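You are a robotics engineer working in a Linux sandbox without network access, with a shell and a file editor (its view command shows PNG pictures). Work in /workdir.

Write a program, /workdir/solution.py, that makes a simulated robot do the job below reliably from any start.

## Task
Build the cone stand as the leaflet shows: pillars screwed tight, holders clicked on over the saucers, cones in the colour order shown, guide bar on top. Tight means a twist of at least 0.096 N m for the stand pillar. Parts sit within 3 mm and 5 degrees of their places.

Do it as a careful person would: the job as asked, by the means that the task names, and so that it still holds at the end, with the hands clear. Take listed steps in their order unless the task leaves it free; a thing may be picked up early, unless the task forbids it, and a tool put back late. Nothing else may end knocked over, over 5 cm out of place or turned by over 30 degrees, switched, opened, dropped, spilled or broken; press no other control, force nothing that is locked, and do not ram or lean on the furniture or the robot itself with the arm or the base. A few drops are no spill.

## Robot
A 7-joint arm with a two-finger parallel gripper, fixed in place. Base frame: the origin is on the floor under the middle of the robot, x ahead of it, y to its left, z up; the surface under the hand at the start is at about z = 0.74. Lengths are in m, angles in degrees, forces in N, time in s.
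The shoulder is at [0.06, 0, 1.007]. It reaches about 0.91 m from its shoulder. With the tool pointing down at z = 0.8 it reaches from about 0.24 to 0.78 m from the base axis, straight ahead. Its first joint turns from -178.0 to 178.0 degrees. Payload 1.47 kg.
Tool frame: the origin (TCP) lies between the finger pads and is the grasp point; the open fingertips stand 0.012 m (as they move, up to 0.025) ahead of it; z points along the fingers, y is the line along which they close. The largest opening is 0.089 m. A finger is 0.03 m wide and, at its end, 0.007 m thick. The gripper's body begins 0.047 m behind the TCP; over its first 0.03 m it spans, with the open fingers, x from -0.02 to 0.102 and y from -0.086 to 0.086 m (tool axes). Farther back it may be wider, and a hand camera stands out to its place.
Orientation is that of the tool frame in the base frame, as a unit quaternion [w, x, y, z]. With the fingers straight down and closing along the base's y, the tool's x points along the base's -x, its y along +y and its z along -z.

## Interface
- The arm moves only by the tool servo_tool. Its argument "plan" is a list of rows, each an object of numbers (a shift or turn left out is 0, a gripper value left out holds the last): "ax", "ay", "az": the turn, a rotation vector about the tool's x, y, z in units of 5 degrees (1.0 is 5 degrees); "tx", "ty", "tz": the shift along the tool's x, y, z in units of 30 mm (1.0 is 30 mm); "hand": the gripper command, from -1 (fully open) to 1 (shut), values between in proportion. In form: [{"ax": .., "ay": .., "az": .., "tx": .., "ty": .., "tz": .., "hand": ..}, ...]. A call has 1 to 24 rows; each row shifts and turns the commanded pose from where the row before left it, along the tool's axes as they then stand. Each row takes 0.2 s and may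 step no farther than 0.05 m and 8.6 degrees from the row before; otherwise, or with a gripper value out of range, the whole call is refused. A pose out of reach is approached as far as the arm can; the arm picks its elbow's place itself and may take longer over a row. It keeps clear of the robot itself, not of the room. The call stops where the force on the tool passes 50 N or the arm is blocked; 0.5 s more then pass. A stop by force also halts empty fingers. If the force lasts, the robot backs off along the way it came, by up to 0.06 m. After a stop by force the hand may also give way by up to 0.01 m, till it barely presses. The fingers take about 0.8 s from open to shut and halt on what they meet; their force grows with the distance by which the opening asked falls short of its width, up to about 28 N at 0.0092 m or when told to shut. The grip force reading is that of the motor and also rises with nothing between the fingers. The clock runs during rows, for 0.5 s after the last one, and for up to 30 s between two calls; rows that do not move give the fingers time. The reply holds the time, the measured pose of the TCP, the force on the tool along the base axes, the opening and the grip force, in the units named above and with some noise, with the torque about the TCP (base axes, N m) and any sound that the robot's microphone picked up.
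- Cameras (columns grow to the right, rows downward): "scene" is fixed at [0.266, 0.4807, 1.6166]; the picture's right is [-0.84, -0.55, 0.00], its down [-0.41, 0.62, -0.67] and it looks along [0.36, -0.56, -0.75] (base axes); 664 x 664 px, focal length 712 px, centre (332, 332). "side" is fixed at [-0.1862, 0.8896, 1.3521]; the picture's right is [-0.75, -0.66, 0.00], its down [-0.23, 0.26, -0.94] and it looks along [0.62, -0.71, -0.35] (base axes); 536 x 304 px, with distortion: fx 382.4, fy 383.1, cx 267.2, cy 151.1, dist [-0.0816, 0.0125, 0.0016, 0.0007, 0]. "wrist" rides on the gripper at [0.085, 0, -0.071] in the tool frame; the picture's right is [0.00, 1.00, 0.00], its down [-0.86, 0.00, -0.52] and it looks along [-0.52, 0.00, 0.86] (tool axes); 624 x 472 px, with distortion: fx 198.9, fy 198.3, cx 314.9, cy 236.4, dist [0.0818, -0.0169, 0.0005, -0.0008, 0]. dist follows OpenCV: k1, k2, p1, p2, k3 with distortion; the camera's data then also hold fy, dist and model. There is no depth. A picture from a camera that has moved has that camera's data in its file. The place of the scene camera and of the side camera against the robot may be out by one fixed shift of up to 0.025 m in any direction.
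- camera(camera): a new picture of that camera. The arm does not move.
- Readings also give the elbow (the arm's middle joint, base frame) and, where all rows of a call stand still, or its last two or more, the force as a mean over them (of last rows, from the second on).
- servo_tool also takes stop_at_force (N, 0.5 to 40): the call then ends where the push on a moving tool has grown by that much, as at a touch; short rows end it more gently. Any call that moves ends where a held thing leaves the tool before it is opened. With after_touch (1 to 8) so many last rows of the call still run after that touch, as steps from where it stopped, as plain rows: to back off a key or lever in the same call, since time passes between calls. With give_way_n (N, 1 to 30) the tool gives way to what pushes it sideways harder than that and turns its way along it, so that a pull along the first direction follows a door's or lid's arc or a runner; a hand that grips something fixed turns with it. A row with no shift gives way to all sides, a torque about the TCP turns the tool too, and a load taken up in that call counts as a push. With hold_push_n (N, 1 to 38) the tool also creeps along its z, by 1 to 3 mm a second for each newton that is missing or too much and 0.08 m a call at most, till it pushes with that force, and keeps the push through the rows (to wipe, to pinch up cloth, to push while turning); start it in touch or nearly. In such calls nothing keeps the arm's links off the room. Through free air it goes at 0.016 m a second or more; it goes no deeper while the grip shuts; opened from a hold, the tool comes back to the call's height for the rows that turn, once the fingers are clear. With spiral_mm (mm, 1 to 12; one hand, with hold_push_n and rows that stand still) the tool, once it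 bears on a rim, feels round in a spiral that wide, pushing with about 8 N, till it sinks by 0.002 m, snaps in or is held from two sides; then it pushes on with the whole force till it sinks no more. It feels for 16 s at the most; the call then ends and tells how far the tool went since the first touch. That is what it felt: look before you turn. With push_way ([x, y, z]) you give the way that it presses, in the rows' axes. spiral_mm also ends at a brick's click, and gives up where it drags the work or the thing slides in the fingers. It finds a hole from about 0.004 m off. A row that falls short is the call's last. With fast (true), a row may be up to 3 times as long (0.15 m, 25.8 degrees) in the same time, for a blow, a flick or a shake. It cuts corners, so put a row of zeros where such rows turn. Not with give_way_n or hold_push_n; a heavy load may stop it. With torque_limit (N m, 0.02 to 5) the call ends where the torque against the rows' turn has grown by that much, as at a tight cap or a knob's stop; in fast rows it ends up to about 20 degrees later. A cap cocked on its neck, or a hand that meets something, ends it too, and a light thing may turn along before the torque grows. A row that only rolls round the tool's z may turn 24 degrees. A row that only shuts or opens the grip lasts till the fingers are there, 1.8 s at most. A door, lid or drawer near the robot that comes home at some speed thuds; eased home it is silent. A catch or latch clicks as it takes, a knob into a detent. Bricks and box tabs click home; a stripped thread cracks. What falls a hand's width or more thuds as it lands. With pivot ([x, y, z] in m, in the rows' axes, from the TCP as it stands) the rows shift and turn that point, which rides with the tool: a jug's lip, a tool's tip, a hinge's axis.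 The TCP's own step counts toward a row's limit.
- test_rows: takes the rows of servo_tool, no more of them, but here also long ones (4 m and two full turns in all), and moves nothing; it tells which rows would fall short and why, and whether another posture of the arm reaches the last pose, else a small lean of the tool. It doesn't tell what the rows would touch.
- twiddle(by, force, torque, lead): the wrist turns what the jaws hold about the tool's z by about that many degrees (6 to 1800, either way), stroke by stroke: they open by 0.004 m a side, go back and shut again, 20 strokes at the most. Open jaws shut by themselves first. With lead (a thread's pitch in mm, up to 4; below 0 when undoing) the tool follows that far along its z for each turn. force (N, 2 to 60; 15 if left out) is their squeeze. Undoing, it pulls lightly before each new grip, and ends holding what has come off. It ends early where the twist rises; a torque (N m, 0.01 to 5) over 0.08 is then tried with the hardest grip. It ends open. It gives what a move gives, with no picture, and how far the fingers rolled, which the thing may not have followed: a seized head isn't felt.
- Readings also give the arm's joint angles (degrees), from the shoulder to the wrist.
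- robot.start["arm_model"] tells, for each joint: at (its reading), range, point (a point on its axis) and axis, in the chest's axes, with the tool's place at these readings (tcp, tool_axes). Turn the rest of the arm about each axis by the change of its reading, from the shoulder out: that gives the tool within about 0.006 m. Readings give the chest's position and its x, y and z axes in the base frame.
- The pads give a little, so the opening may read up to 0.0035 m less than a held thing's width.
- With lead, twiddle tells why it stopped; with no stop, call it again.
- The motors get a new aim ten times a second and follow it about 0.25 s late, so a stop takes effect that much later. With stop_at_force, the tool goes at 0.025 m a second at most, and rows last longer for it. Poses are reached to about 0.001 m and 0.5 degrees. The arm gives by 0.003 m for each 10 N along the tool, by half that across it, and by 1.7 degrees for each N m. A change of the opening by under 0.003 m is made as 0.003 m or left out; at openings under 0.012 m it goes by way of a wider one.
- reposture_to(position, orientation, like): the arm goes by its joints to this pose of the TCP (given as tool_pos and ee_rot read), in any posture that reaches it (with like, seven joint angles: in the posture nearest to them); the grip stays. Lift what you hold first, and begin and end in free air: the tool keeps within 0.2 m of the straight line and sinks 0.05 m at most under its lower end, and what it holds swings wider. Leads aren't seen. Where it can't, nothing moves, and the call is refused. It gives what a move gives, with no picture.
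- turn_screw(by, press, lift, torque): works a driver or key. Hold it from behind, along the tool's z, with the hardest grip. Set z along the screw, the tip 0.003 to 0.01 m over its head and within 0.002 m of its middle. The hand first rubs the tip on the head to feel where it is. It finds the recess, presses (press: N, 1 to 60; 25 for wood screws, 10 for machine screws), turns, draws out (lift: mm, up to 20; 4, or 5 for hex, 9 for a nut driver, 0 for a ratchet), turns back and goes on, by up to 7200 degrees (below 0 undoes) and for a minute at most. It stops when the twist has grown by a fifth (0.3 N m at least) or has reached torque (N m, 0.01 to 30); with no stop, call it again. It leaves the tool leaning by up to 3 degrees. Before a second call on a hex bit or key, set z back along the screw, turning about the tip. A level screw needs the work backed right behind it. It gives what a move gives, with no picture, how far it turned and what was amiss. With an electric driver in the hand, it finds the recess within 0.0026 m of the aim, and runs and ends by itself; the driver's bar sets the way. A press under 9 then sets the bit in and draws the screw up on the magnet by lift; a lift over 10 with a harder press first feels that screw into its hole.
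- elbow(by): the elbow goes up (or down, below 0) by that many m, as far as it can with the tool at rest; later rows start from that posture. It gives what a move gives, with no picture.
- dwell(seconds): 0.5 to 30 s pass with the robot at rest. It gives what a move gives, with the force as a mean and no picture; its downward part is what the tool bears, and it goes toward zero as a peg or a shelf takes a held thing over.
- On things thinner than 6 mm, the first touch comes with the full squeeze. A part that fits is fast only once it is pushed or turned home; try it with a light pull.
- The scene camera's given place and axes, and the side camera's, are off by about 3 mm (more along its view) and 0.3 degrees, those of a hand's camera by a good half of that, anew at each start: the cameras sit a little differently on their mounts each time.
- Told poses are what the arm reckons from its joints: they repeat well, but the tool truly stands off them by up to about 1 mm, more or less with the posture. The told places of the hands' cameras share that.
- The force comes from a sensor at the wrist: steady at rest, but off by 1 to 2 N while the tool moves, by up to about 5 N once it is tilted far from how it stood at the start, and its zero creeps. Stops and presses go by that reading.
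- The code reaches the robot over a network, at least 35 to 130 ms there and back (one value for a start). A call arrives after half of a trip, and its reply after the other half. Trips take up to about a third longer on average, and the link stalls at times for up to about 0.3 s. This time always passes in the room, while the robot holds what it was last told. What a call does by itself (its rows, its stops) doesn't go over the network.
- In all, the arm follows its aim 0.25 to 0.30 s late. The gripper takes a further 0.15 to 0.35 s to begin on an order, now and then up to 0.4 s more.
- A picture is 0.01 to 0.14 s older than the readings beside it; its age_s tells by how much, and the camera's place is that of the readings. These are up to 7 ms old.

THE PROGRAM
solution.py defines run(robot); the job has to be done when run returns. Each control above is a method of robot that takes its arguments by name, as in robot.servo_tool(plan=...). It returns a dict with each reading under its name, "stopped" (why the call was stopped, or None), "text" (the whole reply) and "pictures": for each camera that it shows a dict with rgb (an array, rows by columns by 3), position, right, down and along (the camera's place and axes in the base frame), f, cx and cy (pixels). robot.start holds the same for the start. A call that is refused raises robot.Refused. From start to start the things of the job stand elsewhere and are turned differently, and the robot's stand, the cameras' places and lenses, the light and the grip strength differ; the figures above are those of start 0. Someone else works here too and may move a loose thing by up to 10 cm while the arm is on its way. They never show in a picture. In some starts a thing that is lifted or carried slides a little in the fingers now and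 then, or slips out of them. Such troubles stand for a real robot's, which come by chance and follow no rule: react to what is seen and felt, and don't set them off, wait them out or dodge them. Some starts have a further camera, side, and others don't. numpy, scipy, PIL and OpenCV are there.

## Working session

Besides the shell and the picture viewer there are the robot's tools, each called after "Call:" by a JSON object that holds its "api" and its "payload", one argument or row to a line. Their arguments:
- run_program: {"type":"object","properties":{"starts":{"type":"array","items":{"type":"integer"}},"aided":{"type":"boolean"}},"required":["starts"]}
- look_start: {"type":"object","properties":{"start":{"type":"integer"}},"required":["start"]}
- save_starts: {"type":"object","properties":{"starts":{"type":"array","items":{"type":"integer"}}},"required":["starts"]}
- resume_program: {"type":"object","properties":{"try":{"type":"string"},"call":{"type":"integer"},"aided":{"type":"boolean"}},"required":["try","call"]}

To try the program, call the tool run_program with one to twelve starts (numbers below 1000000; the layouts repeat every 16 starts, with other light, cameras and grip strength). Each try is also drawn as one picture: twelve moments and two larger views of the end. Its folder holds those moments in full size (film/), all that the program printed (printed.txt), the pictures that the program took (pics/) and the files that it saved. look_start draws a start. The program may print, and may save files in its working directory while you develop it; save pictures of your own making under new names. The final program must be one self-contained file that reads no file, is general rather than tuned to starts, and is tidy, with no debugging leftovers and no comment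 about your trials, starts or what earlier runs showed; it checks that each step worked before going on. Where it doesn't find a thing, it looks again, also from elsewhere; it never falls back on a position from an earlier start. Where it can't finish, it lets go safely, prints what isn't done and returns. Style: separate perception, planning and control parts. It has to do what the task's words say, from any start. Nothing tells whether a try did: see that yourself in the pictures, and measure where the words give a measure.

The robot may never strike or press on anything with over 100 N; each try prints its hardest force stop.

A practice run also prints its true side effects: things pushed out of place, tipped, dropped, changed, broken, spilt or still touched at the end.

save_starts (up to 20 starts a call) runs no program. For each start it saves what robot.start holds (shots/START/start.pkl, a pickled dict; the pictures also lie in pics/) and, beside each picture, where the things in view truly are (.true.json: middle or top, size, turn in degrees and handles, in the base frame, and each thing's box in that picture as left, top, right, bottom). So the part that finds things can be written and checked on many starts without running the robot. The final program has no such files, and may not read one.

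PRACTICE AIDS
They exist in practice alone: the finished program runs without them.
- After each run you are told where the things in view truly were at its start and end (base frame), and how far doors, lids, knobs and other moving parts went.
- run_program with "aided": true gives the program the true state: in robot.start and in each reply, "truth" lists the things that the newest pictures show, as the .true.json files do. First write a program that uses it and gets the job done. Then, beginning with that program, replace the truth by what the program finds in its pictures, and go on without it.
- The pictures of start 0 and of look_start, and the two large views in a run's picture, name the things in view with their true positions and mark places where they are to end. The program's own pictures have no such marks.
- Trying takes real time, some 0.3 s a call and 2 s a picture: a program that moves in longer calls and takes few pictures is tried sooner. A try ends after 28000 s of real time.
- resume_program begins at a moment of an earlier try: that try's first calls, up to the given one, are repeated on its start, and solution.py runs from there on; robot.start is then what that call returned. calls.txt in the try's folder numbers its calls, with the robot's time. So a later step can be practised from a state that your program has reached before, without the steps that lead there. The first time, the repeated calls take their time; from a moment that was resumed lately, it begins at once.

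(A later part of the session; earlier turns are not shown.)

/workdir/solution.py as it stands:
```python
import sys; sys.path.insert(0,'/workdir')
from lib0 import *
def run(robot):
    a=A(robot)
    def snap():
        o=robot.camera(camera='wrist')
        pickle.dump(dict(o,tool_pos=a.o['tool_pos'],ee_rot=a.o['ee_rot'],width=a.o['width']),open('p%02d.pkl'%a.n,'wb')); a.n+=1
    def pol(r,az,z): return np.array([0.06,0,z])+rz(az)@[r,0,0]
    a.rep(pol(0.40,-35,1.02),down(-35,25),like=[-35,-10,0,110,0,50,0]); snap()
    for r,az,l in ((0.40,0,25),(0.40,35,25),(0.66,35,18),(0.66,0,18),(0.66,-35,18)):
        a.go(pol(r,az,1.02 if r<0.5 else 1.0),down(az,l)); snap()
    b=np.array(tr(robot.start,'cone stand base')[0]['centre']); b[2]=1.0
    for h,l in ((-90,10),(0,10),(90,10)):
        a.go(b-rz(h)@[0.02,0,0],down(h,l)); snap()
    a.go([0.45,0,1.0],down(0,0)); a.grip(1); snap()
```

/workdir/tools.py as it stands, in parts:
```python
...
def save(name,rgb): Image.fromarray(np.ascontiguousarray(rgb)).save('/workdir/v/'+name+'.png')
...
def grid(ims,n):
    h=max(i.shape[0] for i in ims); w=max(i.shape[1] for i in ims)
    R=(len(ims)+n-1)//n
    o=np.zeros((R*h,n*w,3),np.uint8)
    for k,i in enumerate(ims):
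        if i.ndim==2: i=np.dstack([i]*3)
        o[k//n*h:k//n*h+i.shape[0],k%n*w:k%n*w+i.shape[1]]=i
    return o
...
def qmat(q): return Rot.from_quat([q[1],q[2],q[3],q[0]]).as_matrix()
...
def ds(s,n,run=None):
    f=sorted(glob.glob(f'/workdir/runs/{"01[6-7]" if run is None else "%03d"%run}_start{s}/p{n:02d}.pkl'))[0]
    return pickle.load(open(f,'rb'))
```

View /workdir/v/a.png

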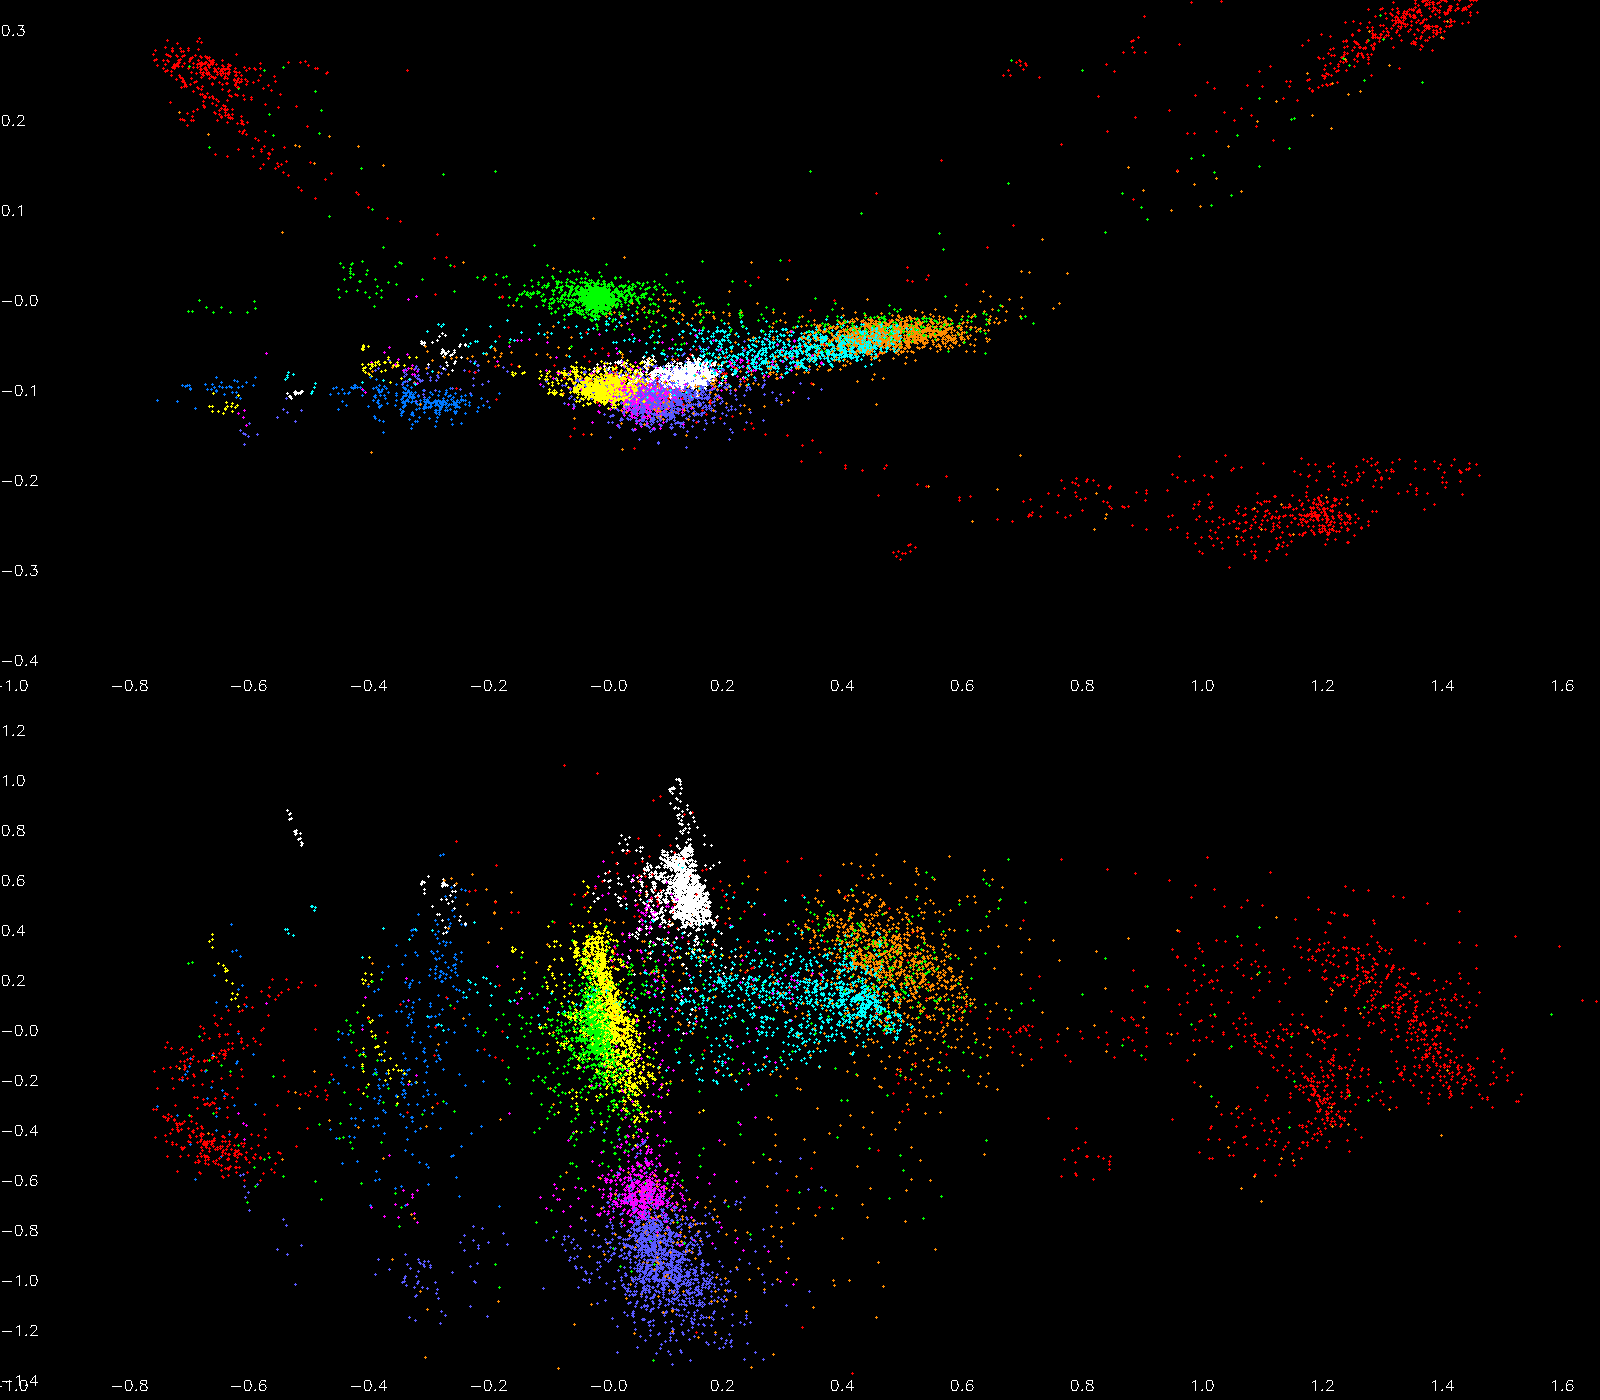

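```bash
mkdir -p /workdir/src && cd /workdir && cat > src/a_geometry.py <<'EOF'
"""Builds a cone stand from its loose parts with one arm, a gripper and the wrist camera.

Sections: geometry, the kit, the robot's shape, perception, planning, control, the job.
Lengths are in metres, angles in degrees, and poses are 4 x 4 matrices in the base frame.
"""
import functools
import itertools
from dataclasses import dataclass, field

import cv2
import numpy as np
from scipy import ndimage
from scipy.spatial import ConvexHull
from scipy.spatial.transform import Rotation

# ======================================================================================
# Geometry
# ======================================================================================

UP = np.array([0.0, 0.0, 1.0])


def pose(position=(0, 0, 0), rotation=np.eye(3)):
    result = np.eye(4)
    result[:3, :3], result[:3, 3] = rotation, position
    return result


def shift(x=0.0, y=0.0, z=0.0):
    return pose((x, y, z))


def turn(axis, angle):
    """A pure rotation about "x", "y" or "z"."""
    i, j = {"x": (1, 2), "y": (2, 0), "z": (0, 1)}[axis]
    cos, sin = np.cos(np.radians(angle)), np.sin(np.radians(angle))
    result = np.eye(4)
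    result[i, i], result[i, j], result[j, i], result[j, j] = cos, -sin, sin, cos
    return result


def inverse(frame):
    return pose(-frame[:3, 3] @ frame[:3, :3], frame[:3, :3].T)


def apply(frame, points):
    return np.asarray(points) @ frame[:3, :3].T + frame[:3, 3]


def unit(vectors):
    return vectors / np.maximum(np.linalg.norm(vectors, axis=-1, keepdims=True), 1e-12)


def wrap(angle):
    return (angle + 180.0) % 360.0 - 180.0


def bearing(vector):
    return np.degrees(np.arctan2(vector[1], vector[0]))


def angle_between(a, b):
    return np.degrees(np.arccos(np.clip(unit(a) @ unit(b), -1, 1)))


def distance(a, b):
    return np.linalg.norm(a[:3, 3] - b[:3, 3])


def rotation_between(a, b):
    """The rotation vector (radians, in the axes of a) that turns pose a into pose b."""
    return cv2.Rodrigues(a[:3, :3].T @ b[:3, :3])[0].ravel()


def nudged(frame, step):
    """The pose after a shift step[:3] and a rotation step[3:] (radians) in its own axes."""
    return frame @ pose(step[:3], cv2.Rodrigues(np.array(step[3:], float))[0])


def blend(a, b, share):
    """The pose that share of the straight way from a to b."""
    rotation = a[:3, :3] @ cv2.Rodrigues(share * rotation_between(a, b))[0]
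    return pose(a[:3, 3] + share * (b[:3, 3] - a[:3, 3]), rotation)


class Solid:
    """A convex polyhedron. If it has a colour, its edges are used to find it in pictures."""

    def __init__(self, corners, colour=None):
        self.corners, self.colour = np.array(corners, float), colour
        hull = ConvexHull(self.corners)
        planes = np.unique(hull.equations.round(6) + 0.0, axis=0)
        self.normals, self.offsets = planes[:, :3], planes[:, 3]
        spacing = np.clip(np.ptp(self.corners, axis=0).max() / 30, 0.003, 0.008)
        samples = []
        for face, neighbours in enumerate(hull.neighbors):
            for other in neighbours[neighbours > face]:
                first, second = hull.equations[[face, other], :3]
                if first @ second > 0.9999:
                    continue
                a, b = self.corners[np.intersect1d(*hull.simplices[[face, other]])]
                count = max(1, round(np.linalg.norm(b - a) / spacing))
                samples += [(a + (b - a) * (k + 0.5) / count, unit(b - a), first, second)
                            for k in range(count)]
        self.edge_points, self.edge_ways, *self.edge_faces = np.transpose(samples, (1, 0, 2))
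        self.edge_sharp = np.sum(self.edge_faces[0] * self.edge_faces[1], axis=1) < 0.7

    def gap(self, points):
        """A lower bound of each point's distance; below zero inside."""
        return (points @ self.normals.T + self.offsets).max(axis=-1)

    def hides(self, points, eye, margin):
        """Whether the solid, grown by margin, lies between each point and the eye."""
        start = points @ self.normals.T + self.offsets - margin
        slope = (eye - points) @ self.normals.T + 1e-12
        crossing = -start / slope
        enter = np.where(slope < 0, crossing, 0.0).max(axis=1)
        leave = np.where(slope > 0, crossing, 1.0).min(axis=1)
        return np.maximum(enter, 0) < np.minimum(leave, 1)


def block(length, width, bottom, top):
    return list(itertools.product((-length / 2, length / 2), (-width / 2, width / 2), (bottom, top)))


def lathe(*rings, sides=28, at=(0.0, 0.0)):
    """Corners of a body of revolution about z, from rings of (radius, height)."""
    angles = np.arange(sides) * 2 * np.pi / sides
    return [(at[0] + r * np.cos(a), at[1] + r * np.sin(a), z) for r, z in rings for a in angles]
EOF
cat > src/b_kit.py <<'EOF'
# ======================================================================================
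# The kit: shapes of the parts, each in its own frame (origin at its foot, z along its axis)
# ======================================================================================

TABLE = 0.74
BOARD_THICKNESS = 0.009
BASE_TOP = 0.016
SPINDLES = [(x, 0.005) for x in (-0.075, 0.0, 0.075)]  # left to right, lettering in front
STUDS = [(x, 0.005) for x in (-0.128, 0.128)]
SPINDLE_TOP, STUD_TOP = 0.068, 0.025
PILLAR_SHOULDER, PILLAR_LENGTH = 0.168, 0.180
LEAFLET_SIZE, LEAFLET_LEAN = (0.42, 0.297), 27.0
LEAFLET_FACE = turn("x", 90 - LEAFLET_LEAN)  # x to the reader's right, y up the page
CONE_COLOURS = ("red", "teal", "yellow")


@dataclass
class Rest:
    """One way in which a thing lies on the table, and how the search for it goes."""
    frame: np.ndarray  # the thing's pose over the point of the table under its middle
    slices: tuple  # heights over the table at which its cross-section is sought
    yaws: tuple = (0,)
    flips: tuple = (0,)  # further turns that look alike in cross-section
    slack: tuple = (0.006, 3.0)  # how far its height and tilt may differ from this rest
    cue: str = None  # what to seek, if not its colour


@dataclass
class Kind:
    name: str
    count: int
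    solids: list
    rests: list
    round: bool = False

    def __post_init__(self):
        self.colour = self.solids[0].colour
        self.corners = np.vstack([solid.corners for solid in self.solids])
        self.middle = (self.corners.min(axis=0) + self.corners.max(axis=0)) / 2
        self.radius = np.linalg.norm(self.corners - self.middle, axis=1).max()


def lying(length, height, tilt):
    """Pose of a round part on its side, with its middle at that height."""
    return shift(z=height) @ turn("y", tilt) @ shift(z=-length / 2)


def make_kinds():
    half, whole = tuple(range(0, 180, 15)), tuple(range(0, 360, 20))
    fine = tuple(range(0, 180, 3))
    between = BOARD_THICKNESS / 2
    width, height = LEAFLET_SIZE
    page = apply(LEAFLET_FACE @ shift(y=height / 2), block(width, height, -0.002, 0))
    prop = [(x, y, z) for x in (-0.19, 0.19) for y, z in ((0.02, 0), (0.193, 0), (0.125, 0.22))]
    kinds = [
        Kind("leaflet", 1, [Solid(page, "white"), Solid(prop)],
             [Rest(shift(), (0.012, 0.04, 0.08), tuple(range(0, 360, 3)), slack=(0.001, 1.0))]),
        Kind("pillar board", 1, [Solid(block(0.30, 0.21, 0, BOARD_THICKNESS), "wood")],
             [Rest(shift(), (0.008,), fine, slack=(0.001, 0.1))]),
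        Kind("cone board", 1, [Solid(block(0.29, 0.20, 0, BOARD_THICKNESS), "wood")],
             [Rest(shift(), (0.008,), fine, slack=(0.001, 0.1))]),
        Kind("base", 1,
             [Solid(block(0.30, 0.11, 0, BASE_TOP), "white")]
             + [Solid(lathe((0.003, BASE_TOP), (0.003, SPINDLE_TOP), sides=8, at=at))
                for at in SPINDLES]
             + [Solid(lathe((0.004, BASE_TOP), (0.004, STUD_TOP), sides=8, at=at)) for at in STUDS],
             [Rest(shift(), (0.015,), fine, slack=(0.001, 0.1))]),
        Kind("pillar", 2,
             [Solid(lathe((0.0098, 0), (0.0098, PILLAR_SHOULDER), sides=6), "steel"),
              Solid(lathe((0.003, PILLAR_SHOULDER), (0.003, PILLAR_LENGTH), sides=8))],
             [Rest(shift(z=BOARD_THICKNESS), (0.03, 0.055, 0.08, 0.105, 0.13, 0.155),
                   flips=(0, 20, 40), slack=(0.006, 0.5), cue="upright edges")]),
        Kind("bar", 1, [Solid(block(0.28, 0.02, 0, 0.008), "black")],
             [Rest(shift(z=z), (z + 0.006,), fine, slack=(0.005, 2.0)) for z in (0.017, 0.003)]),
        Kind("saucer", 3, [Solid(lathe((0.029, 0), (0.029, 0.012)), "black")],
             [Rest(shift(z=0.007), (0.014,), slack=(0.006, 12.0))], round=True),
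        Kind("holder", 3, [Solid(lathe((0.0172, 0), (0.0123, 0.05)), "grey")],
             [Rest(lying(0.05, 0.015 + between, 95.7), (0.02,), half, (0, 180)),
              Rest(shift(z=between), (0.012, 0.03, 0.046))], round=True)]
    for colour in CONE_COLOURS:
        kinds.append(Kind(
            colour + " cone", 1,
            [Solid(lathe((0.0275, 0.007), (0.018, 0.088)), colour),
             Solid(lathe((0.025, 0), (0.025, 0.007)), "white"),
             Solid(lathe((0.0135, 0.088), (0.0125, 0.1)), "white")],
            [Rest(shift(z=0.007), (0.025, 0.055, 0.085)),
             Rest(lying(0.1, 0.025, 96.0), (0.026,), half, (0, 180), (0.008, 12.0))], round=True))
    return {kind.name: kind for kind in kinds}


KINDS = make_kinds()


@dataclass(eq=False)
class Thing:
    kind: Kind
    pose: np.ndarray
    match: float = 0.0  # the share of its outline that the pictures confirmed
    seat: np.ndarray = None  # once mounted, its pose in the frame of the base

    @property
    def middle(self):
        return apply(self.pose, self.kind.middle)

    @property
    def tilt(self):
        return angle_between(self.pose[:3, 2], UP)

    def gap(self, points):
        local = apply(inverse(self.pose), points)
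        return np.min([solid.gap(local) for solid in self.kind.solids], axis=0)
EOF
cat > src/c_robot.py <<'EOF'
# ======================================================================================
# The robot's shape and joints
# ======================================================================================

OPEN = 0.089


def fingertip_reach(opening):
    """How far the fingertips stand ahead of the TCP; they swing on 55 mm links."""
    return np.sqrt(0.055 ** 2 - (opening / 2 - 0.009) ** 2) - 0.030


@functools.lru_cache(maxsize=None)
def finger_spheres(opening):
    """Both fingers with their links, as rows of (x, y, z, radius) in the tool frame."""
    pad, tip = opening / 2, fingertip_reach(opening)
    swing = np.arcsin((pad - 0.009) / 0.055) + np.radians(24)
    knee = np.array([0.035 + 0.044 * np.sin(swing), -0.092 + 0.044 * np.cos(swing)])
    chain = np.array([(0.035, -0.092), knee, (pad + 0.022, tip - 0.060), (pad + 0.011, tip - 0.047)])
    spheres = [(x, pad + y, tip, 0.0) for x in (-0.015, 0.015) for y in (0, 0.007)]
    spheres += [(x, pad + 0.0035, tip - back, 0.0035)
                for x in np.linspace(-0.0115, 0.0115, 5) for back in (0.0035, 0.009)]
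    spheres += [(x, pad + 0.007, tip - back, 0.007)
                for x in (-0.008, 0, 0.008) for back in (0.016, 0.024, 0.032, 0.04)]
    spheres += [(0, *(a + share * (b - a)), 0.013)
                for a, b in zip(chain, chain[1:]) for share in (0.5, 1.0)]
    return np.vstack([spheres, np.array(spheres) * (1, -1, 1, 1)])


HAND_BODY = np.array(
    [(0, y, -0.067, 0.021) for y in np.linspace(-0.032, 0.032, 5)]
    + [(0, y, -0.088, 0.032) for y in (-0.021, 0, 0.021)]
    + [(0, y, z, 0.039) for y in (-0.015, 0.015) for z in (-0.112, -0.138)]
    + [(0, 0, z, 0.046) for z in (-0.17, -0.2, -0.23)]
    + [(0, -0.04, -0.165, 0.018)]
    + [(-0.043, y, z, 0.016) for y in (-0.007, 0.007) for z in (-0.093, -0.111)])
CAMERA_BODY = np.array([(0.092, 0, -0.075, 0.02), (0.088, 0, -0.09, 0.02), (0.06, 0, -0.108, 0.014)])


def hand_spheres(opening):
    return np.vstack([finger_spheres(round(min(opening, OPEN), 3)), HAND_BODY, CAMERA_BODY])
EOF
cat > src/d_perception.py <<'EOF'
# ======================================================================================
# Perception
# ======================================================================================

# Mean and spread of (greenness, log red/blue, log brightness), each less that of the table.
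PALETTE = {
    "table": ((0.0, 0.0, 0.0), (0.018, 0.09, 0.35)),
    "wood": ((-0.037, 0.50, 0.25), (0.022, 0.12, 0.35)),
    "white": ((-0.085, 0.14, 0.65), (0.02, 0.08, 0.22)),
    "grey": ((-0.097, 0.02, 0.0), (0.02, 0.07, 0.25)),
    "black": ((-0.105, 0.09, -0.9), (0.03, 0.11, 0.25)),
    "cloth": ((-0.11, -0.29, 0.0), (0.025, 0.08, 0.45)),
    "teal": ((0.23, -0.62, -0.3), (0.07, 0.16, 0.4)),
    "red": ((-0.23, 1.15, -0.1), (0.06, 0.22, 0.4)),
    "yellow": ((0.29, 1.3, 0.1), (0.09, 0.22, 0.4))}
EDGE_GAINS = np.float32([3.0, 1.2, 1.0])
CELL = 0.004
GRID_X, GRID_Y = np.arange(0.2, 1.0, CELL), np.arange(-0.72, 0.72, CELL)


def log_colours(rgb):
    red, green, blue = cv2.split(np.log(cv2.GaussianBlur(np.float32(rgb), (0, 0), 0.7) + 4))
    return cv2.merge([green - (red + blue) / 2, red - blue, (red + green + blue) / 3])


def sample(image, pixels):
    """Bilinear values of an image at an array of (column, row) places."""
    shape = pixels.shape[:-1]
    flat = np.float32(pixels).reshape(-1, 2)
    padded = np.zeros((-(-max(len(flat), 1) // 512) * 512, 2), np.float32)
    padded[:len(flat)] = flat
    values = cv2.remap(image, padded.reshape(-1, 512, 2), None, cv2.INTER_LINEAR,
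                       borderMode=cv2.BORDER_REPLICATE)
    return values.reshape(len(padded), -1)[:len(flat)].reshape(shape + image.shape[2:])


class Camera:
    """The wrist camera: its lens, the error of its mount and its colour cast."""

    def __init__(self, picture, tool):
        self.size = picture["rgb"].shape[1::-1]
        self.focal = np.array([picture["f"], picture.get("fy", picture["f"])])
        self.centre = np.array([picture["cx"], picture["cy"]])
        self.distortion = np.array(picture.get("dist", np.zeros(5)), float)
        self.mount = inverse(tool) @ self.told_pose(picture)
        self.error = np.eye(4)
        self.table_colour = None
        matrix = np.array([[self.focal[0], 0, self.centre[0]], [0, self.focal[1], self.centre[1]],
                           [0, 0, 1]])
        pixels = np.float64(np.dstack(np.meshgrid(*map(np.arange, self.size))))
        flat = cv2.undistortPoints(pixels.reshape(-1, 1, 2), matrix, self.distortion)
        self.rays = unit(np.dstack([flat.reshape(pixels.shape), np.ones(pixels.shape[:2])]))
        self.masks = {}

    @staticmethod
    def told_pose(picture):
        return pose(picture["position"], np.transpose([picture[k] for k in ("right", "down", "along")]))

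    def project(self, points):
        """Pixels of points in the camera's frame, and whether they fall in the picture."""
        depth = np.maximum(points[..., 2], 1e-4)
        x, y = np.clip(points[..., 0] / depth, -9, 9), np.clip(points[..., 1] / depth, -9, 9)
        k1, k2, p1, p2, k3 = self.distortion
        r2 = x * x + y * y
        radial = 1 + r2 * (k1 + r2 * (k2 + r2 * k3))
        pixels = np.stack([x * radial + 2 * p1 * x * y + p2 * (r2 + 2 * x * x),
                           y * radial + 2 * p2 * x * y + p1 * (r2 + 2 * y * y)], axis=-1)
        pixels = pixels * self.focal + self.centre
        inside = np.all((pixels > 3) & (pixels < np.array(self.size) - 4), axis=-1)
        return pixels, inside & (r2 < 3.5) & (points[..., 2] > 0.02)

    def free_of_hand(self, opening):
        """1 where the hand does not block the picture."""
        key = round(opening / 0.002)
        if key not in self.masks:
            spheres = hand_spheres(key * 0.002)[:-len(CAMERA_BODY)]
            centres = apply(inverse(self.mount @ self.error), spheres[:, :3])
            ranges = np.linalg.norm(centres, axis=1)
            limits = np.sqrt(1 - np.minimum((spheres[:, 3] + 0.003) / ranges, 1) ** 2)
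            free = np.all(self.rays[1::4, 1::4] @ unit(centres).T < limits, axis=-1)
            self.masks[key] = cv2.resize(np.float32(free), self.size)
        return self.masks[key]

    def balance(self, colours, free):
        """The table's colour in this picture; the table is the widest greenish area."""
        pixels = cv2.blur(colours, (5, 5))[::4, ::4][free[::4, ::4] > 0.5]
        if self.table_colour is None:
            counts, *edges = np.histogram2d(*pixels[:, :2].T, (60, 60), ((-0.1, 0.3), (-0.6, 0.6)))
            counts = ndimage.gaussian_filter(counts, 1.5)
            rivals = np.argwhere((counts == ndimage.maximum_filter(counts, 7))
                                 & (counts > 0.25 * counts.max()))
            peak = max(rivals, key=lambda cell: cell[0] - 0.3 * cell[1])
            self.table_colour = np.array([edges[0][peak[0]], edges[1][peak[1]], 0.0])
            chroma_follows = True
        else:
            chroma_follows = False
        table = pixels[np.all(np.abs(pixels - self.table_colour)[:, :2] < (0.025, 0.1), axis=1)]
        if len(table) > 300:
            first = 0 if chroma_follows else 2
            self.table_colour[first:] = np.median(table, axis=0)[first:]
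        return np.float32(self.table_colour)


class View:
    """One wrist picture, with each pixel's likelihood of each colour of the palette."""

    def __init__(self, camera, picture, opening):
        self.camera, self.rgb = camera, picture["rgb"]
        self.told = camera.told_pose(picture)
        self.free = camera.free_of_hand(opening)
        colours = log_colours(self.rgb)
        colours -= camera.balance(colours, self.free)
        self.contrast = colours * EDGE_GAINS
        smooth = cv2.GaussianBlur(colours, (0, 0), 0.8)
        odds = {}
        for name, (mean, spread) in PALETTE.items():
            misfit = cv2.transform(np.square((smooth - np.float32(mean)) / np.float32(spread)),
                                   np.ones((1, 3), np.float32))
            odds[name] = 1 / np.square(np.square(1 + misfit / 6))
        total = sum(odds.values()) + np.float32(0.002)
        self.likely = {name: value / total for name, value in odds.items()}

    @property
    def pose(self):
        return self.told @ self.camera.error

    def project(self, points):
        """Pixels of points in the base frame, and whether the hand leaves them in sight."""
        pixels, inside = self.camera.project(apply(inverse(self.pose), points))
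        return pixels, inside & (sample(self.free, pixels) > 0.5)

    @functools.lru_cache(maxsize=64)
    def evidence(self, cue):
        """Per pixel: above 0 if it shows the cue, below 0 if it shows bare ground instead."""
        if cue == "upright edges":
            rays = self.camera.rays
            way = unit(self.camera.project(rays + 0.01 * self.pose[2, :3])[0]
                       - self.camera.project(rays)[0])
            dx, dy = (cv2.Sobel(self.contrast, cv2.CV_32F, *order) / 8 for order in ((1, 0), (0, 1)))
            across = np.linalg.norm(dx * way[..., 1:] - dy * way[..., :1], axis=-1)
            along = np.linalg.norm(dx * way[..., :1] + dy * way[..., 1:], axis=-1)
            return np.float32(3 * np.clip((across - 2 * along) / 0.03, -0.3, 1))
        ground = sum(self.likely[name] for name in ("table", "wood") if name != cue)
        return self.likely[cue] - 1.5 * ground


class Slices:
    """Evidence of several views, merged on level grids over the table."""

    def __init__(self, views):
        self.views, self.lookups, self.maps = views, {}, {}
        self.cells = np.dstack(np.meshgrid(GRID_X, GRID_Y, [0.0], indexing="ij"))

    def at(self, cue, height):
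        if height not in self.lookups:
            projected = [view.project(self.cells + UP * (TABLE + height)) for view in self.views]
            self.lookups[height] = [(np.float32(pixels), seen) for pixels, seen in projected]
        if (cue, height) not in self.maps:
            lookups = self.lookups[height]
            total = sum(sample(view.evidence(cue), pixels) * seen
                        for view, (pixels, seen) in zip(self.views, lookups))
            count = sum(np.float32(seen) for _, seen in lookups)
            self.maps[cue, height] = total / np.maximum(count, min(2, len(self.views)))
        return self.maps[cue, height]


@functools.lru_cache(maxsize=None)
def template(name, rest_index, yaw, height):
    """A kind's cross-section as a filter: its mean inside, less half the mean of a band round it."""
    kind = KINDS[name]
    frame = turn("z", yaw) @ kind.rests[rest_index].frame
    reach = int((np.abs(apply(frame, kind.solids[0].corners)[:, :2]).max() + 0.016) / CELL)
    steps = np.arange(-reach, reach + 1) * CELL
    cells = np.dstack(np.meshgrid(steps, steps, [height], indexing="ij"))
    inside = np.uint8(kind.solids[0].gap(apply(inverse(frame), cells)) < 0.0015)
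    band = cv2.dilate(inside, cv2.getStructuringElement(cv2.MORPH_ELLIPSE, (7, 7))) - inside
    return np.float32(inside / max(inside.sum(), 1) - 0.5 * band / max(band.sum(), 1))


def search(kind, slices, limit, allowed=None):
    """The likeliest places of a kind, best first, as (score, rest, pose on the table)."""
    found = []
    for index, rest in enumerate(kind.rests):
        scores = np.array([
            np.mean([cv2.filter2D(np.maximum(slices.at(rest.cue or kind.colour, height), -0.5), -1,
                                  template(kind.name, index, yaw, height),
                                  borderType=cv2.BORDER_CONSTANT) for height in rest.slices], axis=0)
            for yaw in rest.yaws])
        best = scores.max(axis=0) if allowed is None else scores.max(axis=0) * allowed
        peaks = np.argwhere((best == ndimage.maximum_filter(best, 9)) & (best > 0.2))
        for i, j in sorted(peaks, key=lambda cell: -best[tuple(cell)])[:limit]:
            place = shift(GRID_X[i], GRID_Y[j], TABLE) @ turn("z", rest.yaws[scores[:, i, j].argmax()])
            found.append((float(best[i, j]), rest, place))
    return sorted(found, key=lambda entry: -entry[0])


def outline(thing, view, others):
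    """The visible edge points of a thing: per solid (colour, points, ways, outward, on rim)."""
    eye = apply(inverse(thing.pose), view.pose[:3, 3])
    sight = unit(thing.middle - view.pose[:3, 3])
    nearby = [other for other in others if other is not thing and np.linalg.norm(
        np.cross(other.middle - thing.middle, sight)) < other.kind.radius + thing.kind.radius]
    pieces = []
    for solid in thing.kind.solids:
        if solid.colour is None:
            continue
        towards = unit(eye - solid.edge_points)
        first, second = (np.sum(normals * towards, axis=1) for normals in solid.edge_faces)
        rim = (first > 0) != (second > 0)
        keep = np.flatnonzero(rim | (solid.edge_sharp & (first > 0.1) & (second > 0.1)))
        keep = keep[view.project(apply(thing.pose, solid.edge_points[keep]))[1]]
        for other in nearby + [thing]:
            frame = inverse(other.pose) @ thing.pose
            for blocker in other.kind.solids:
                if blocker is not solid or other is not thing:
                    starts = apply(frame, solid.edge_points[keep] + 0.004 * towards[keep])
                    keep = keep[~blocker.hides(starts, apply(frame, eye), 0.001)]
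        if len(keep):
            outward = solid.edge_faces[0][keep] + solid.edge_faces[1][keep]
            pieces.append((solid.colour, solid.edge_points[keep], solid.edge_ways[keep], outward,
                           rim[keep]))
    return pieces


def measure_edges(thing, view, pieces, reach):
    """Seeks each outline point's edge across the outline, about as far off as reach.

    Returns rows of: the miss in pixels, its weight, whether it is a rim point, and its
    derivatives by a small move of the thing (6) and of the camera (6).
    """
    frame = inverse(view.pose) @ thing.pose
    project, rows = view.camera.project, []
    for colour, points, ways, outward, rim in pieces:
        seen = apply(frame, points)
        pixels = project(seen)[0]
        slopes = np.stack([(project(seen + 1e-5 * axis)[0] - pixels) / 1e-5 for axis in np.eye(3)], -1)
        across = unit(np.einsum("nij,nj->ni", slopes, ways @ frame[:3, :3].T))[:, ::-1] * (1, -1)
        gain = np.einsum("ni,nij->nj", across, slopes)
        sign = np.where(np.sum(gain * (outward @ frame[:3, :3].T), axis=1) < 0, -1, 1)[:, None]
        across, gain = across * sign, gain * sign
        spread = np.clip(reach * np.linalg.norm(gain, axis=1), 1.2, 14)[:, None]
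        span = int(2 * spread.max()) + 4
        steps = np.arange(-span, span + 0.1, 0.5)
        line = pixels[:, None] + steps[:, None] * across[:, None]
        sideways = across[:, None, ::-1] * (1, -1)
        profile = sum(sample(view.contrast, line + k * sideways) for k in (-1.5, 0, 1.5)) / 3
        strength = np.linalg.norm(profile[:, 5:-3] - profile[:, 3:-5], axis=-1)
        steps, trust = steps[4:-4], np.ones_like(strength)
        if colour in view.likely:
            own = sample(view.likely[colour], line)
            trust[rim] = 0.15 + 0.85 * np.clip(own[:, :-8] - own[:, 8:], 0, 1)[rim]
        peak = np.pad((strength[:, 1:-1] >= strength[:, :-2]) & (strength[:, 1:-1] > strength[:, 2:]),
                      ((0, 0), (1, 1)))
        merit = peak * trust * strength / (strength + 0.08) * (sample(view.free, line)[:, 4:-4] > 0.3)
        best = np.clip((merit * np.exp(-0.5 * (steps / spread) ** 2)).argmax(axis=1), 1, len(steps) - 2)
        each = np.arange(len(best))
        before, top, after = (strength[each, best + k] for k in (-1, 0, 1))
        miss = steps[best] + np.clip(0.25 * (after - before) / (2 * top - before - after + 1e-9), -1, 1)
        own_gain = gain @ frame[:3, :3]
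        rows.append(np.column_stack([
            miss, merit[each, best] * np.where(rim, 1, 0.5) / (1 + (miss / spread[:, 0] / 0.6) ** 2), rim,
            own_gain, np.cross(points - thing.kind.middle, own_gain), -gain, -np.cross(seen, gain)]))
    return np.vstack(rows) if rows else np.zeros((0, 15))


def stiffness(frame, place, height, tilt, yaw):
    """A prior on a pose, in its own axes, from spreads along and about the base frame's axes."""
    spreads = np.array([place, place, height, *np.radians([tilt, tilt, yaw])])
    axes = np.kron(np.eye(2), frame[:3, :3])
    return axes.T @ np.diag(spreads ** -2) @ axes


def fit(priors, views, others, reaches=(0.006, 0.004, 0.003, 0.002, 0.001, 0.001), calibrate=False):
    """Moves things so that their outlines meet the edges in the views.

    priors maps each thing to the stiffness with which it is tied to its present pose.
    With calibrate, the error of the camera's mount is fitted along with them.
    """
    things, camera = list(priors), views[0].camera
    size = 6 * len(things) + 6
    moved = np.zeros(size)
    moved[-6:] = *camera.error[:3, 3], *rotation_between(np.eye(4), camera.error)
    ties = np.zeros((size, size))
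    for k, thing in enumerate(things):
        ties[6 * k:6 * k + 6, 6 * k:6 * k + 6] = priors[thing]
    ties[-6:, -6:] = stiffness(np.eye(4), 0.002, 0.002, 0.2, 0.2)
    free = slice(0, size if calibrate else size - 6)
    for step_count, reach in enumerate(reaches):
        if step_count % 2 == 0:
            outlines = {thing: [outline(thing, view, others) for view in views] for thing in things}
        normal, pull = ties.copy(), -ties @ moved
        for k, thing in enumerate(things):
            per_view = [measure_edges(thing, view, pieces, reach)
                        for view, pieces in zip(views, outlines[thing])]
            rows = np.vstack(per_view)
            weights = np.concatenate([r[:, 1] / (1 + len(r) / 60) for r in per_view])
            index = np.r_[6 * k:6 * k + 6, size - 6:size]
            normal[np.ix_(index, index)] += rows[:, 3:].T @ (rows[:, 3:] * weights[:, None])
            pull[index] += rows[:, 3:].T @ (rows[:, 0] * weights)
            rim = rows[:, 2] > 0
            thing.match = rows[rim, 1].sum() / (rim.sum() + 10)
        step = np.zeros(size)
        step[free] = np.linalg.solve(normal[free, free], pull[free])
        moved += step
        for k, thing in enumerate(things):
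            middle = pose(thing.kind.middle)
            thing.pose = nudged(thing.pose @ middle, step[6 * k:6 * k + 6]) @ inverse(middle)
        camera.error = nudged(camera.error, step[-6:])


def best_views(thing, views, count=4):
    """The views that show the thing's middle from nearest by."""
    seeing = [view for view in views if view.project(apply(thing.pose, thing.kind.corners))[1].mean() > 0.3]
    return sorted(seeing, key=lambda view: np.linalg.norm(view.pose[:3, 3] - thing.middle))[:count]


def find(kind, count, slices, known, allowed=None):
    """Up to count things of a kind, apart from the known things."""
    trials = []
    for score, rest, place in search(kind, slices, count + 1, allowed):
        for flip in rest.flips:
            thing = Thing(kind, place @ turn("z", flip) @ rest.frame)
            views = best_views(thing, slices.views)
            if views and not clashes(thing, known):
                fit({thing: stiffness(thing.pose, 0.01, *rest.slack, 30)}, views, known)
                thing.score = score
                trials.append(thing)
    found = []
    for thing in sorted(trials, key=lambda thing: -thing.match):
        if len(found) < count and thing.match > 0.15 and not clashes(thing, known + found):
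            found.append(thing)
    return found


def clashes(thing, others):
    """Whether the thing would take up the same room as one of the others."""
    middle = thing.kind.solids[0].corners.mean(axis=0)
    core = apply(thing.pose, np.vstack([middle, (thing.kind.solids[0].corners + middle) / 2]))
    return any(other.gap(core).min() < -0.002 for other in others
               if other is not thing and (other.kind.colour != "wood" or thing.kind.colour == "wood"))
EOF
cat > build.py <<'EOF'
import glob,sys
parts=[open(f).read().rstrip('\n') for f in sorted(glob.glob('/workdir/src/*.py'))]
txt='\n\n\n'.join(parts)+'\n'
open('/workdir/core.py','w').write(txt)
if len(sys.argv)>1:
    if sys.argv[1]=='final': open('/workdir/solution.py','w').write(txt)
    else: open('/workdir/solution.py','w').write(txt+'\n\n'+open('/workdir/'+sys.argv[1]).read())
EOF
cat > dv.py <<'EOF'
import subprocess; subprocess.run(['python','/workdir/build.py'])
from tools import *
import core as S, time
from core import *
def toolpose(o): return pose(o['tool_pos'],qmat(o['ee_rot']))
def dviews(s,ns):
    o=ds(s,0); cam=Camera(o['pictures']['wrist'],toolpose(o))
    return [View(cam,ds(s,n)['pictures']['wrist'],ds(s,n)['width']) for n in ns]
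def dtruth(s):
    T={}
    for n in range(9):
        for t in ds(s,n)['truth']: T[(t['name'],round(t['centre'][0]/.02),round(t['centre'][1]/.02))]=t
    return list(T.values())
CC=dict(table=(0,120,0),wood=(200,140,60),white=(255,255,255),grey=(150,150,190),black=(0,0,0),cloth=(0,80,255),teal=(0,220,220),red=(255,0,0),yellow=(255,255,0))
def classes(v):
    im=sum(v.likely[k][...,None]*np.array(c) for k,c in CC.items())+(1-sum(v.likely.values()))[...,None]*np.array([255,0,255])
    return np.uint8(np.clip(im*(0.5+0.5*v.free[...,None]),0,255))
def draw(v,things,k=1,others=None):
    im=cv2.resize(v.rgb,None,fx=k,fy=k,interpolation=cv2.INTER_CUBIC)
    for t in things:
        for col,pts,ways,out,rim in outline(t,v,others if others is not None else things):
            for p,r in zip(v.project(apply(t.pose,pts))[0],rim):
                cv2.circle(im,(int((p[0]+.5)*k),int((p[1]+.5)*k)),0 if k<3 else 1,(255,0,255) if r else (0,255,255),-1)
    return im
def crop(v,t,things,size=300,margin=1.25):
    uv,ok=v.camera.project(apply(inverse(v.pose),apply(t.pose,t.kind.corners)))
    c=(uv.min(0)+uv.max(0))/2; h=min(400,max(np.ptp(uv,axis=0).max()*margin,20)); k=size/h
    M=np.array([[k,0,size/2-k*c[0]],[0,k,size/2-k*c[1]]]); im=cv2.warpAffine(v.rgb,M,(size,size),flags=cv2.INTER_CUBIC)
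    for col,pts,ways,out,rim in outline(t,v,things):
        for p,r in zip(v.project(apply(t.pose,pts))[0]@M[:,:2].T+M[:,2],rim): cv2.circle(im,(int(round(p[0])),int(round(p[1]))),1,(255,0,255) if r else (0,255,255),-1)
    return im
EOF
cat > e2.py <<'EOF'
from dv import *
ims=[]
for s,n in ((0,1),(7,2),(1,0),(9,5),(2,4),(13,7)):
    t=time.time(); v=dviews(s,[0,n])[1]; print(time.time()-t,v.camera.table_colour); ims.append(classes(v))
save('a',grid(ims,3))
EOF
python e2.py
```

```text
0.14305400848388672 [0.10652465 0.02607572 4.60648298]
0.1214146614074707 [0.11755528 0.13352828 4.71150589]
0.10648751258850098 [0.14487585 0.03583067 4.41677475]
0.10717535018920898 [ 0.13824645 -0.07568818  4.23095083]
0.10868668556213379 [0.14820233 0.07397093 4.46507263]
0.11323976516723633 [0.12074955 0.11037817 4.38325739]
```

View /workdir/v/a.png

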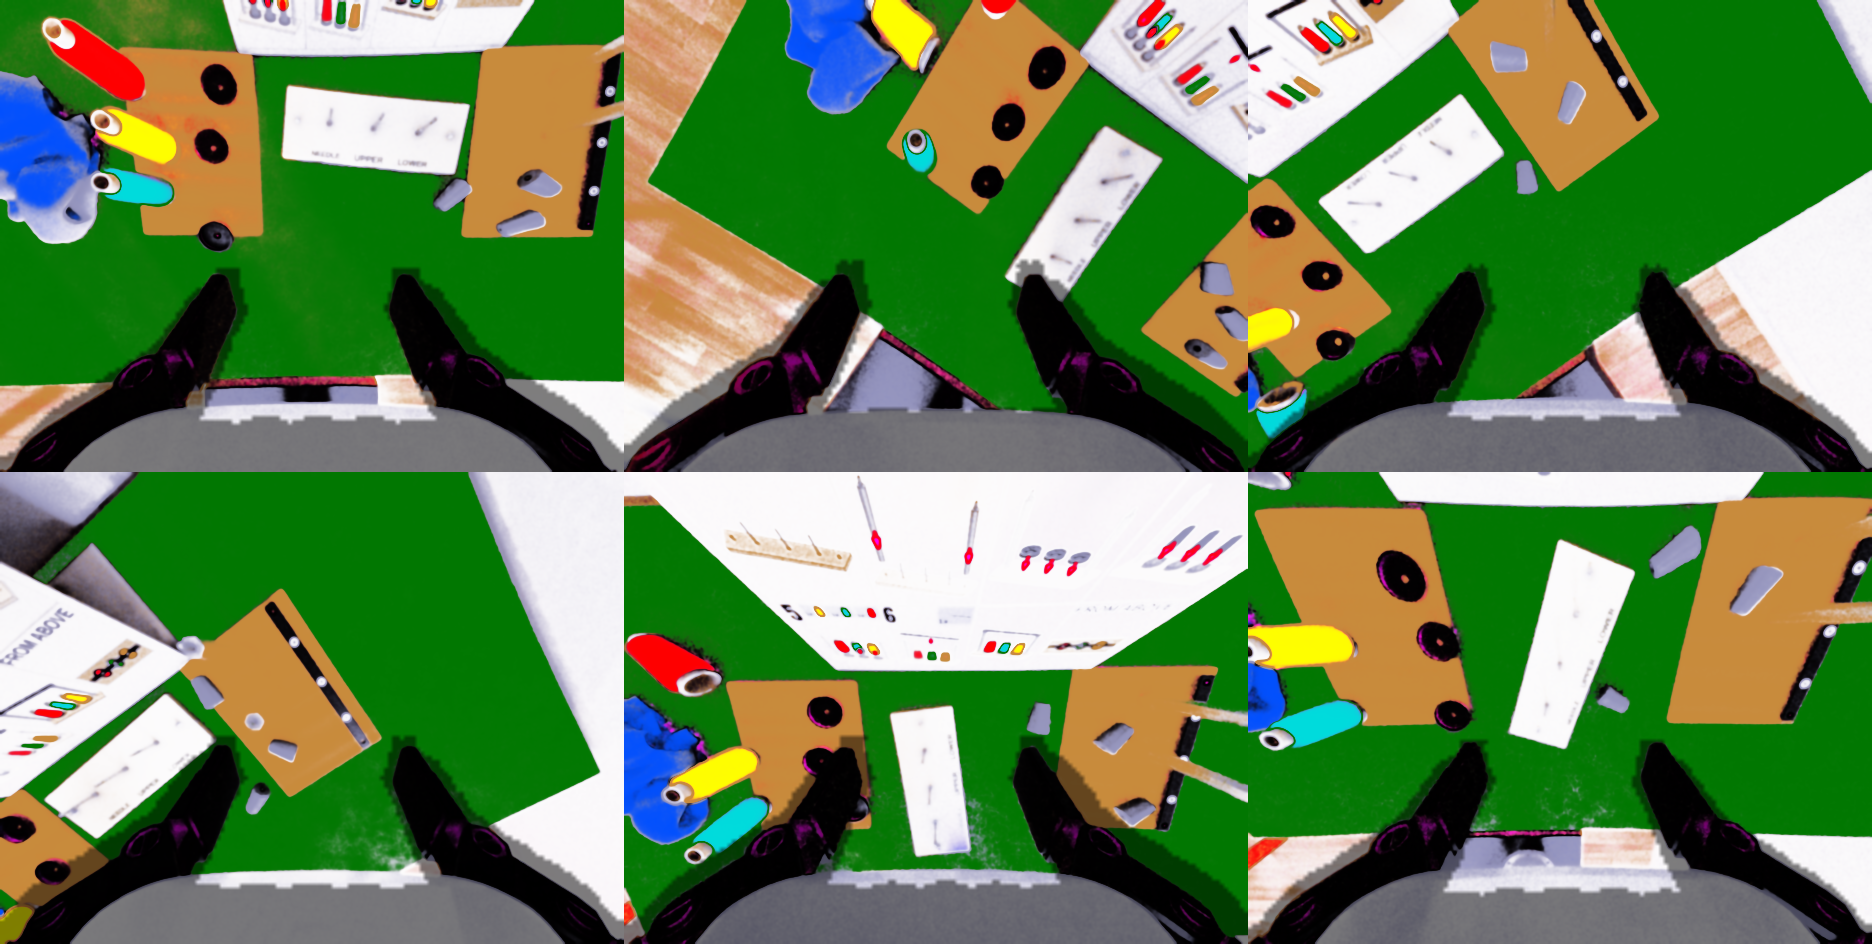

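```bash
cd /workdir && python - <<'EOF'
import re
p='src/c_robot.py'; t=open(p).read()
t=t.replace("""    [(0, y, -0.067, 0.021) for y in np.linspace(-0.032, 0.032, 5)]
""","""    [(x, y, -0.054, 0.008) for x in (-0.014, 0.014) for y in np.linspace(-0.036, 0.036, 9)]
    + [(0, y, -0.067, 0.021) for y in np.linspace(-0.032, 0.032, 5)]
""")
open(p,'w').write(t)
EOF
cat > e3.py <<'EOF'
from dv import *
NM={'leaflet':'leaflet','pillar board':'pillar parts','cone board':'cone parts','base':'stand base','pillar':'stand pillar','bar':'bar','saucer':'saucer','holder':'holder'}
def err(t,T):
    c=[x for x in T if NM.get(t.kind.name,'overlocker') in x['name']]
    if not c: return np.zeros(3)*np.nan,None
    b=min(c,key=lambda x:np.linalg.norm(x['centre']-t.middle)); return (t.middle-b['centre'])*1000,b
if __name__=='__main__':
  for s in map(int,sys.argv[1:]):
    vs=dviews(s,range(6)); T=dtruth(s); sl=Slices(vs); known=[]; t0=time.time()
    for k in KINDS.values():
        t1=time.time(); f=find(k,k.count,sl,known); known+=f
        print(s,k.name,len(f),'%.1fs'%(time.time()-t1),' | '.join('%s sc%.2f m%.2f tilt%.0f/%s'%(err(t,T)[0].round(1),t.score,t.match,t.tilt,(err(t,T)[1] or {}).get('tilt')) for t in f))
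    save('a',grid([draw(v,known) for v in vs],3))
EOF
python e3.py 0 2
```

```text
0 leaflet 1 1.8s [ 7.2 -0.1  0.8] sc0.50 m0.46 tilt2/0
0 pillar board 1 0.3s [ 1.7  1.4 -3.4] sc0.96 m0.44 tilt0/0
0 cone board 1 0.2s [0.7 1.7 1.2] sc0.74 m0.27 tilt0/0
0 base 1 0.3s [3.2 1.7 0.2] sc1.02 m0.44 tilt0/0
0 pillar 2 0.6s [ 5.690e+01  5.163e+02 -4.000e-01] sc0.87 m0.20 tilt0/0 | [-40.8 621.6  -3.4] sc0.93 m0.19 tilt0/0
0 bar 1 0.6s [ 2.8  0.8 -0.1] sc0.68 m0.36 tilt0/0
0 saucer 3 0.1s [ 1.9  1.5 -3.5] sc0.82 m0.35 tilt7/0 | [ 2.6  2.7 -5. ] sc0.82 m0.30 tilt15/17 | [ 0.6  1.9 -0.7] sc0.62 m0.30 tilt4/0
0 holder 3 0.4s [2.1 0.7 2.7] sc0.90 m0.29 tilt94/96 | [1.8 2.3 0.5] sc0.67 m0.23 tilt96/96 | [1.5 1.3 0.7] sc0.68 m0.19 tilt96/96
0 red cone 1 0.3s [0.9 1.  2.9] sc0.86 m0.25 tilt1/0
0 teal cone 1 0.2s [1.2 1.4 1.6] sc0.64 m0.28 tilt1/0
0 yellow cone 1 0.3s [0.3 1.7 1.7] sc0.78 m0.24 tilt2/0
2 leaflet 1 1.3s [ 4.8  1.6 -0.7] sc0.53 m0.53 tilt2/0
2 pillar board 1 0.3s [-0.7  2.9 -4.4] sc0.98 m0.45 tilt0/0
2 cone board 1 0.2s [-0.9  3.1  1. ] sc0.92 m0.36 tilt0/0
2 base 1 0.2s [-0.5  3.6 -0.6] sc0.94 m0.50 tilt0/0
2 pillar 2 0.6s [-4.690e+01  6.882e+02 -2.000e-01] sc0.79 m0.20 tilt0/0 | [ 40.3 503.8   3.4] sc0.80 m0.17 tilt0/0
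2 bar 1 0.6s [ 0.3  2.8 -1.4] sc0.68 m0.37 tilt0/0
2 saucer 3 0.1s [-0.4  3.4 -3.6] sc0.90 m0.41 tilt3/0 | [-0.8  2.9 -5.6] sc0.87 m0.39 tilt7/0 | [-0.9  3.9 -5.3] sc0.92 m0.28 tilt8/0
2 holder 3 0.3s [-0.7  2.9  0.9] sc0.95 m0.35 tilt96/96 | [-0.2  3.3  0.6] sc0.68 m0.27 tilt96/96 | [-0.4  3.9 -0.4] sc0.71 m0.26 tilt96/96
2 red cone 1 0.3s [4.9 9.7 1.6] sc0.88 m0.20 tilt95/96
2 teal cone 1 0.2s [1.  2.3 1.4] sc0.71 m0.27 tilt1/0
2 yellow cone 0 0.2s 
```

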